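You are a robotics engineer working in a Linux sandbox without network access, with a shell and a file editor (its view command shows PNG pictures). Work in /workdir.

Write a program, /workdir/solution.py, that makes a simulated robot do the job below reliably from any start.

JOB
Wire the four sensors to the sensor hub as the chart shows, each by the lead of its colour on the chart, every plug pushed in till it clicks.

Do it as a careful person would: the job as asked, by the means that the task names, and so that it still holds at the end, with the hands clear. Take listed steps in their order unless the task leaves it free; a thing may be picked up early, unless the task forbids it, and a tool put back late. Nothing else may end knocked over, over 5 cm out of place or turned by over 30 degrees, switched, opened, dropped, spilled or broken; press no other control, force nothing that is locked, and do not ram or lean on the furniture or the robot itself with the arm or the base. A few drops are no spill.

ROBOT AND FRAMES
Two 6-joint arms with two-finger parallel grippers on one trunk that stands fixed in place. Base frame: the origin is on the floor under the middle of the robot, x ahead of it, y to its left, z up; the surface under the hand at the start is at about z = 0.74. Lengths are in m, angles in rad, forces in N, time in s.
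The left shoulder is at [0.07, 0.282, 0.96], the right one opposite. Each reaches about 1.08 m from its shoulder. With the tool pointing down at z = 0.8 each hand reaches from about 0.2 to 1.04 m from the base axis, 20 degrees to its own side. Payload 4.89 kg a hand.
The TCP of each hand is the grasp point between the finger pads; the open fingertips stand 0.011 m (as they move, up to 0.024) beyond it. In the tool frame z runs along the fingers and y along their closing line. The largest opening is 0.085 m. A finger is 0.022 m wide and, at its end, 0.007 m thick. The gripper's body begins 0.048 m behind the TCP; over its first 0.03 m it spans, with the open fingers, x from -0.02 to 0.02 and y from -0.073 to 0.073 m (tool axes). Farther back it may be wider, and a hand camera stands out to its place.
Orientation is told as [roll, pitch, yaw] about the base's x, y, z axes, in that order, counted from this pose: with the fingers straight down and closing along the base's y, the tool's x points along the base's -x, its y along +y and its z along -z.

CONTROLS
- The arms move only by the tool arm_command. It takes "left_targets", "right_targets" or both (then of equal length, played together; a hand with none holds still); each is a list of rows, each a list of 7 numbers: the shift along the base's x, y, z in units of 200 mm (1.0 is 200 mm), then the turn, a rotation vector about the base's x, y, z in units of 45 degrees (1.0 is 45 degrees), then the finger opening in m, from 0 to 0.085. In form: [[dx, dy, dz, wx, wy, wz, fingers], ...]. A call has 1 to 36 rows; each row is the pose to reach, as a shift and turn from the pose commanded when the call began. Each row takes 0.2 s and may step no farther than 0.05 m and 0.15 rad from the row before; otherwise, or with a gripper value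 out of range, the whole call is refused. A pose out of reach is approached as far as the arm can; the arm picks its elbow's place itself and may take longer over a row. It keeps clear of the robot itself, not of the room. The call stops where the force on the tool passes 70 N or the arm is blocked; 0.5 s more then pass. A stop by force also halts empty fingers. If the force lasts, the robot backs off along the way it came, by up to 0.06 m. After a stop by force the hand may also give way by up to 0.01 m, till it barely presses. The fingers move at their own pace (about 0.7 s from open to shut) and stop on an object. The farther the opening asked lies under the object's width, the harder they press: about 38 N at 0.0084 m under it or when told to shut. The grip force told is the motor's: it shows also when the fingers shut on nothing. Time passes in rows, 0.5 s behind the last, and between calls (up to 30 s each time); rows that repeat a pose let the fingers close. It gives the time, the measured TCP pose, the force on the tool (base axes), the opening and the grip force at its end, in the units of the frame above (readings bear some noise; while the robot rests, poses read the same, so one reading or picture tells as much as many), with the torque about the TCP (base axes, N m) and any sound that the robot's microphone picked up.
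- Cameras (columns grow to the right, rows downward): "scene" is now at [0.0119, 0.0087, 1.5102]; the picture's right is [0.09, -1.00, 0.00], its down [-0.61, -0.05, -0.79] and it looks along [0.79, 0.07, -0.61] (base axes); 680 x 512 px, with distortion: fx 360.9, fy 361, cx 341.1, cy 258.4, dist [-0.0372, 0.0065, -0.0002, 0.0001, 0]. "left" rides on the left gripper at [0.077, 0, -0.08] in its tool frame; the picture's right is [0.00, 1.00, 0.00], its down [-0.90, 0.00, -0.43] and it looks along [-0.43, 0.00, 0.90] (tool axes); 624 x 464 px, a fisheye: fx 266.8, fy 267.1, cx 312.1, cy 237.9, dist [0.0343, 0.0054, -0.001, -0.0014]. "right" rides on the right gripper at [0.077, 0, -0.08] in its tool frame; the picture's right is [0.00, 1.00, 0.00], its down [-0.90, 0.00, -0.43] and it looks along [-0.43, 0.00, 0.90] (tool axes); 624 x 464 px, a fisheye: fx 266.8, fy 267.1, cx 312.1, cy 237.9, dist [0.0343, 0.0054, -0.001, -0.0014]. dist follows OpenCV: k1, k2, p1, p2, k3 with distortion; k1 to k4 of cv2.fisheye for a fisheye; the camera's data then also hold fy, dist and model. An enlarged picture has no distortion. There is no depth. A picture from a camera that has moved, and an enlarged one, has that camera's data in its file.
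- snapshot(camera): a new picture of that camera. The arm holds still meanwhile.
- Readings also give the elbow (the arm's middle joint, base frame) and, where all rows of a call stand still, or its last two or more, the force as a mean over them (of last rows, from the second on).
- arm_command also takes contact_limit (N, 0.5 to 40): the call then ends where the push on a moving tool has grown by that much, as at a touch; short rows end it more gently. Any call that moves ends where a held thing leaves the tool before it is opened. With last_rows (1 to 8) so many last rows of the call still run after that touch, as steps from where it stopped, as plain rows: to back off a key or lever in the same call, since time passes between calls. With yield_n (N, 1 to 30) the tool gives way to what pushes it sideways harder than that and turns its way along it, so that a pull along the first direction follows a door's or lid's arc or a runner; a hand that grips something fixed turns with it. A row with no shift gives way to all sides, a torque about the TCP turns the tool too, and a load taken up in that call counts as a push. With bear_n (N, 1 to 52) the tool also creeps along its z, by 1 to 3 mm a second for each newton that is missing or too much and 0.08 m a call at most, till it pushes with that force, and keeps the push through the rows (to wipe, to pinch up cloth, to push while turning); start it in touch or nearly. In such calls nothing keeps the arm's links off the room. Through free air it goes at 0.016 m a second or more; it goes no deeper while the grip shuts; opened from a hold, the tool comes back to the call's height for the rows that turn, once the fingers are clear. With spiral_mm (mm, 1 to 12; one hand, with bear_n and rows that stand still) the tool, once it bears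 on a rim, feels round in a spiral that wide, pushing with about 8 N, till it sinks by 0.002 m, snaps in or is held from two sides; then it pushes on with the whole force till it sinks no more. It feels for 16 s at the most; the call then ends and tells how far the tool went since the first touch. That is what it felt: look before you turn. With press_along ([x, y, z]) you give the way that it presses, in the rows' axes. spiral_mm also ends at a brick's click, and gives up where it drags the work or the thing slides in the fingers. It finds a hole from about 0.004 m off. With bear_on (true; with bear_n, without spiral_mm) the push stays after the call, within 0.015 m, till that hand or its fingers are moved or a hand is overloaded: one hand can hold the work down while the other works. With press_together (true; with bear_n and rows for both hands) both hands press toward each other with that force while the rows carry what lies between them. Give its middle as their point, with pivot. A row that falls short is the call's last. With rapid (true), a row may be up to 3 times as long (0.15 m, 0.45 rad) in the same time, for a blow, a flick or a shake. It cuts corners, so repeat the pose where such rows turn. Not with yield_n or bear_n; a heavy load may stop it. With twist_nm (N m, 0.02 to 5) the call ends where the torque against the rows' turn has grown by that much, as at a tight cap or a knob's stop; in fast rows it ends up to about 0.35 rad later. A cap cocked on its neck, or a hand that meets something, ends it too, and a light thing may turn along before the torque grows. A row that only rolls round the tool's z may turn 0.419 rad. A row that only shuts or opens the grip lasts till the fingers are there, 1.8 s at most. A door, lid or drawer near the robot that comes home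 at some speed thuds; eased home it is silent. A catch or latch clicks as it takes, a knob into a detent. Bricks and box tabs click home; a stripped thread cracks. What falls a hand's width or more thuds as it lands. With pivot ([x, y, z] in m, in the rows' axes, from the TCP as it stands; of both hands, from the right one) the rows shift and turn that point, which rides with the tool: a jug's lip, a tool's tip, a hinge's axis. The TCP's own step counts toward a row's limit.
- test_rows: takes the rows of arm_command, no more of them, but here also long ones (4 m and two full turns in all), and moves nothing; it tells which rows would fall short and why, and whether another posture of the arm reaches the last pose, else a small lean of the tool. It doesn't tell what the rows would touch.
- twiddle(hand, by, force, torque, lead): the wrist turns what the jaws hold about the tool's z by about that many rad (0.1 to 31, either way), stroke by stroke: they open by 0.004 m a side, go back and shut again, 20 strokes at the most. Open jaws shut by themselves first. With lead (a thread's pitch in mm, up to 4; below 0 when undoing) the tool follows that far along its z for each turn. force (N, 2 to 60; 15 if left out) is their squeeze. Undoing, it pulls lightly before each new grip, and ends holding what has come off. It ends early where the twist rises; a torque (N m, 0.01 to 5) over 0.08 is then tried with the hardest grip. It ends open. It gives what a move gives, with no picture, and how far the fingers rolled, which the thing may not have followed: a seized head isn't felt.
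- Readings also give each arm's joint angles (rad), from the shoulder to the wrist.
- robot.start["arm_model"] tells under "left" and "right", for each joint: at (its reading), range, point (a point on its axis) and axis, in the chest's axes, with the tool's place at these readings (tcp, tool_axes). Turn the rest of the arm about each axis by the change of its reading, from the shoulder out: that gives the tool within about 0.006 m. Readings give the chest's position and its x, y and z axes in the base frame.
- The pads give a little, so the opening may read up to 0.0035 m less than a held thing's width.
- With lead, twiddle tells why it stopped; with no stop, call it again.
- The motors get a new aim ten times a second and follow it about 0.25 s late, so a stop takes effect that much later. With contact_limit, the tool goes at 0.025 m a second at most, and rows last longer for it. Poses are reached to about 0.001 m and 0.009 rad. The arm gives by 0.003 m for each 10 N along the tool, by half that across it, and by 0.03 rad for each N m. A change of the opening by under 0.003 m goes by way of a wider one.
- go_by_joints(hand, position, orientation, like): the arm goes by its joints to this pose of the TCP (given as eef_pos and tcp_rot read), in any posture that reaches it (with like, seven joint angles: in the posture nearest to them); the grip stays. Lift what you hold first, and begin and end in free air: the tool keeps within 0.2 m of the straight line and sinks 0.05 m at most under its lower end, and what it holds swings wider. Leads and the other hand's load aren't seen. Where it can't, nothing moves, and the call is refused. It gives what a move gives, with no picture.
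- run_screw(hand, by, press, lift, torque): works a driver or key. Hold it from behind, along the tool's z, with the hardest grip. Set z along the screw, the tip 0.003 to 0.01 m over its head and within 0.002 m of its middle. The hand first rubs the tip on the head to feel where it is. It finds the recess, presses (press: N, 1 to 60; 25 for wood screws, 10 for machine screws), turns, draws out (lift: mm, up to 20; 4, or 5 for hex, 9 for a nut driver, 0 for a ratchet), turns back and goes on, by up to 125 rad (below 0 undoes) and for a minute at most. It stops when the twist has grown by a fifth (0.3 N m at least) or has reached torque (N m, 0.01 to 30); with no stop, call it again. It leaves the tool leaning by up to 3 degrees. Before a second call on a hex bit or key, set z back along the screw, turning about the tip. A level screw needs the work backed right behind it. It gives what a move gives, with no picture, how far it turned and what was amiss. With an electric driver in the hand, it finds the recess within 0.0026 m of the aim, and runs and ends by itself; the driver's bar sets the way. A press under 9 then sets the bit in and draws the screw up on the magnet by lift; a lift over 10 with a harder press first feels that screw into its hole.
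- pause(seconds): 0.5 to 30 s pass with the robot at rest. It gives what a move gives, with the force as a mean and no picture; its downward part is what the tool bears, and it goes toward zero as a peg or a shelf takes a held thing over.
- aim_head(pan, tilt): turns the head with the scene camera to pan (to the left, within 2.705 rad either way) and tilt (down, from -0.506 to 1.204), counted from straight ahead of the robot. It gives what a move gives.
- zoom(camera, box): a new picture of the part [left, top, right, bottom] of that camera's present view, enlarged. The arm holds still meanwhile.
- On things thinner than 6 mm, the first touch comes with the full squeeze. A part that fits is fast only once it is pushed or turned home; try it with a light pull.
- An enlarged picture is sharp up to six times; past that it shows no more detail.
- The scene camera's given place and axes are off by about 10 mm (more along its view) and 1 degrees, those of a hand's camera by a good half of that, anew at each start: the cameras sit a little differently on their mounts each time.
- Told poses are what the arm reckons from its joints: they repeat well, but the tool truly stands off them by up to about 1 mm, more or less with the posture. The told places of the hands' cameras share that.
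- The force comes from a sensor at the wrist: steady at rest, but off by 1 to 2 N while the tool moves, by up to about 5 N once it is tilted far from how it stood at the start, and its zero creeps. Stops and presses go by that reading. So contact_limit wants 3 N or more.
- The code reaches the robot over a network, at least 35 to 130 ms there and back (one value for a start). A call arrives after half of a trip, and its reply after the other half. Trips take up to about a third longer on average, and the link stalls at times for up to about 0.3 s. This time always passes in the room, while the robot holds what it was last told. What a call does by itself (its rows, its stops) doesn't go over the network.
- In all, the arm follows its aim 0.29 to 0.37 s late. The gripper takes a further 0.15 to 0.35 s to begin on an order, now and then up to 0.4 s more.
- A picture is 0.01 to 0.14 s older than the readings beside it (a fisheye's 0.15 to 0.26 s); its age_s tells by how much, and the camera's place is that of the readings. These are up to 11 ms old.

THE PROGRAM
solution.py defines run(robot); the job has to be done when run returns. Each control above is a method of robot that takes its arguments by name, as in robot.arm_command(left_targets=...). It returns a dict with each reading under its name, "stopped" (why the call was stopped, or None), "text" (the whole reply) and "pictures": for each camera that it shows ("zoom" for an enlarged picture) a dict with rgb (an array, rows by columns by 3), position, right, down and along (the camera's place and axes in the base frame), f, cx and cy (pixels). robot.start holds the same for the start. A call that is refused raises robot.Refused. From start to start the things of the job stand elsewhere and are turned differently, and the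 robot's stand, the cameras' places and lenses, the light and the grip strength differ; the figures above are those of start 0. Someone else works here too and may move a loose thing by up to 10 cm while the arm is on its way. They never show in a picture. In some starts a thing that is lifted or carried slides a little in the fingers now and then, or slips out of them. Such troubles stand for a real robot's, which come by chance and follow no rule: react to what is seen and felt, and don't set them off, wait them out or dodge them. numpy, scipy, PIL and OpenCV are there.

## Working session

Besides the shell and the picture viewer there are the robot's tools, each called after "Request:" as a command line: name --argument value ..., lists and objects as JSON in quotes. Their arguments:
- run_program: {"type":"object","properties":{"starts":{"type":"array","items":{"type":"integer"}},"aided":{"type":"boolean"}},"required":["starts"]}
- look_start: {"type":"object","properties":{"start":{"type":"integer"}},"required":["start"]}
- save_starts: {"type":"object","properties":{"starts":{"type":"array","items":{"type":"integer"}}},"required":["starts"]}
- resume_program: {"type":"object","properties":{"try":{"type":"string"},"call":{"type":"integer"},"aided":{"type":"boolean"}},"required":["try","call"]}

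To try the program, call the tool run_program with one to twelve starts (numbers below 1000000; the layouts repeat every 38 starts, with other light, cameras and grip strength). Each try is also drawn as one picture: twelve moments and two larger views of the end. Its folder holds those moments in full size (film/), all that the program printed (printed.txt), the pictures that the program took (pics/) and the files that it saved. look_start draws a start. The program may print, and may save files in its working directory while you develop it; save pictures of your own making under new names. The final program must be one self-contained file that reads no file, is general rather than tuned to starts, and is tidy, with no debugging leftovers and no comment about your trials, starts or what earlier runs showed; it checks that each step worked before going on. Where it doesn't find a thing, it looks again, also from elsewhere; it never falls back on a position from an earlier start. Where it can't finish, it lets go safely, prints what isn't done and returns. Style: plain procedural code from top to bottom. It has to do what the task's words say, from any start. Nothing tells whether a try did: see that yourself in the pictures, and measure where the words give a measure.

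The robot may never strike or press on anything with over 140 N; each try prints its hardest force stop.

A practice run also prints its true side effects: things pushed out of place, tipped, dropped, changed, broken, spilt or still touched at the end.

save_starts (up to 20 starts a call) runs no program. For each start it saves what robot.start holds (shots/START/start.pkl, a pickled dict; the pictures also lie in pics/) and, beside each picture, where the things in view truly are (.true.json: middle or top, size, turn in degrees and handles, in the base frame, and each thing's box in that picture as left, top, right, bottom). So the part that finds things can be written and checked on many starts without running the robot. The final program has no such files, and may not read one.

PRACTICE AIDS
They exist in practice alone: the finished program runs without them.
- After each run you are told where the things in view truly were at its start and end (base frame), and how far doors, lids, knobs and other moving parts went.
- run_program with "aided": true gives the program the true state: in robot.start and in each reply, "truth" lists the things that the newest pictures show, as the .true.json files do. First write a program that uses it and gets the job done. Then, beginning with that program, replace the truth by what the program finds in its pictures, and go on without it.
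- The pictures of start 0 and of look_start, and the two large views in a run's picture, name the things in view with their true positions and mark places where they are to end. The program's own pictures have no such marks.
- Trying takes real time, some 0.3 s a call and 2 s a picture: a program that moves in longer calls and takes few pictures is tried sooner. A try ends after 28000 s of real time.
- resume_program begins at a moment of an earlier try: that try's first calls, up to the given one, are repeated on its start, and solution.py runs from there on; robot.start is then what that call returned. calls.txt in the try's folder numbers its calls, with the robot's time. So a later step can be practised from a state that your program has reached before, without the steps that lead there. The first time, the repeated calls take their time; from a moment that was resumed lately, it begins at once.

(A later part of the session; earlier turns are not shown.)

View /workdir/v/a.png

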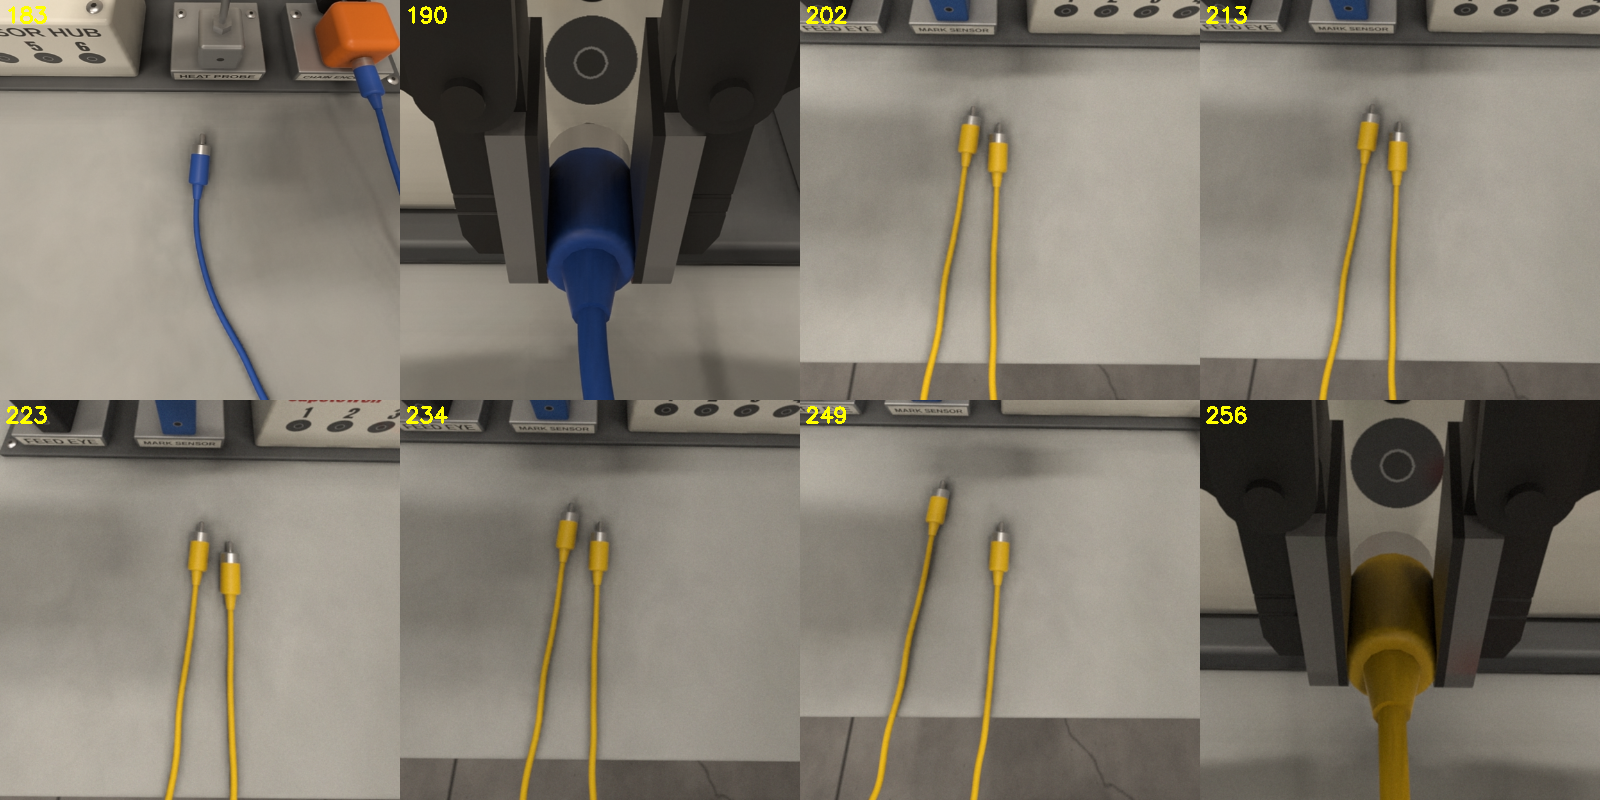

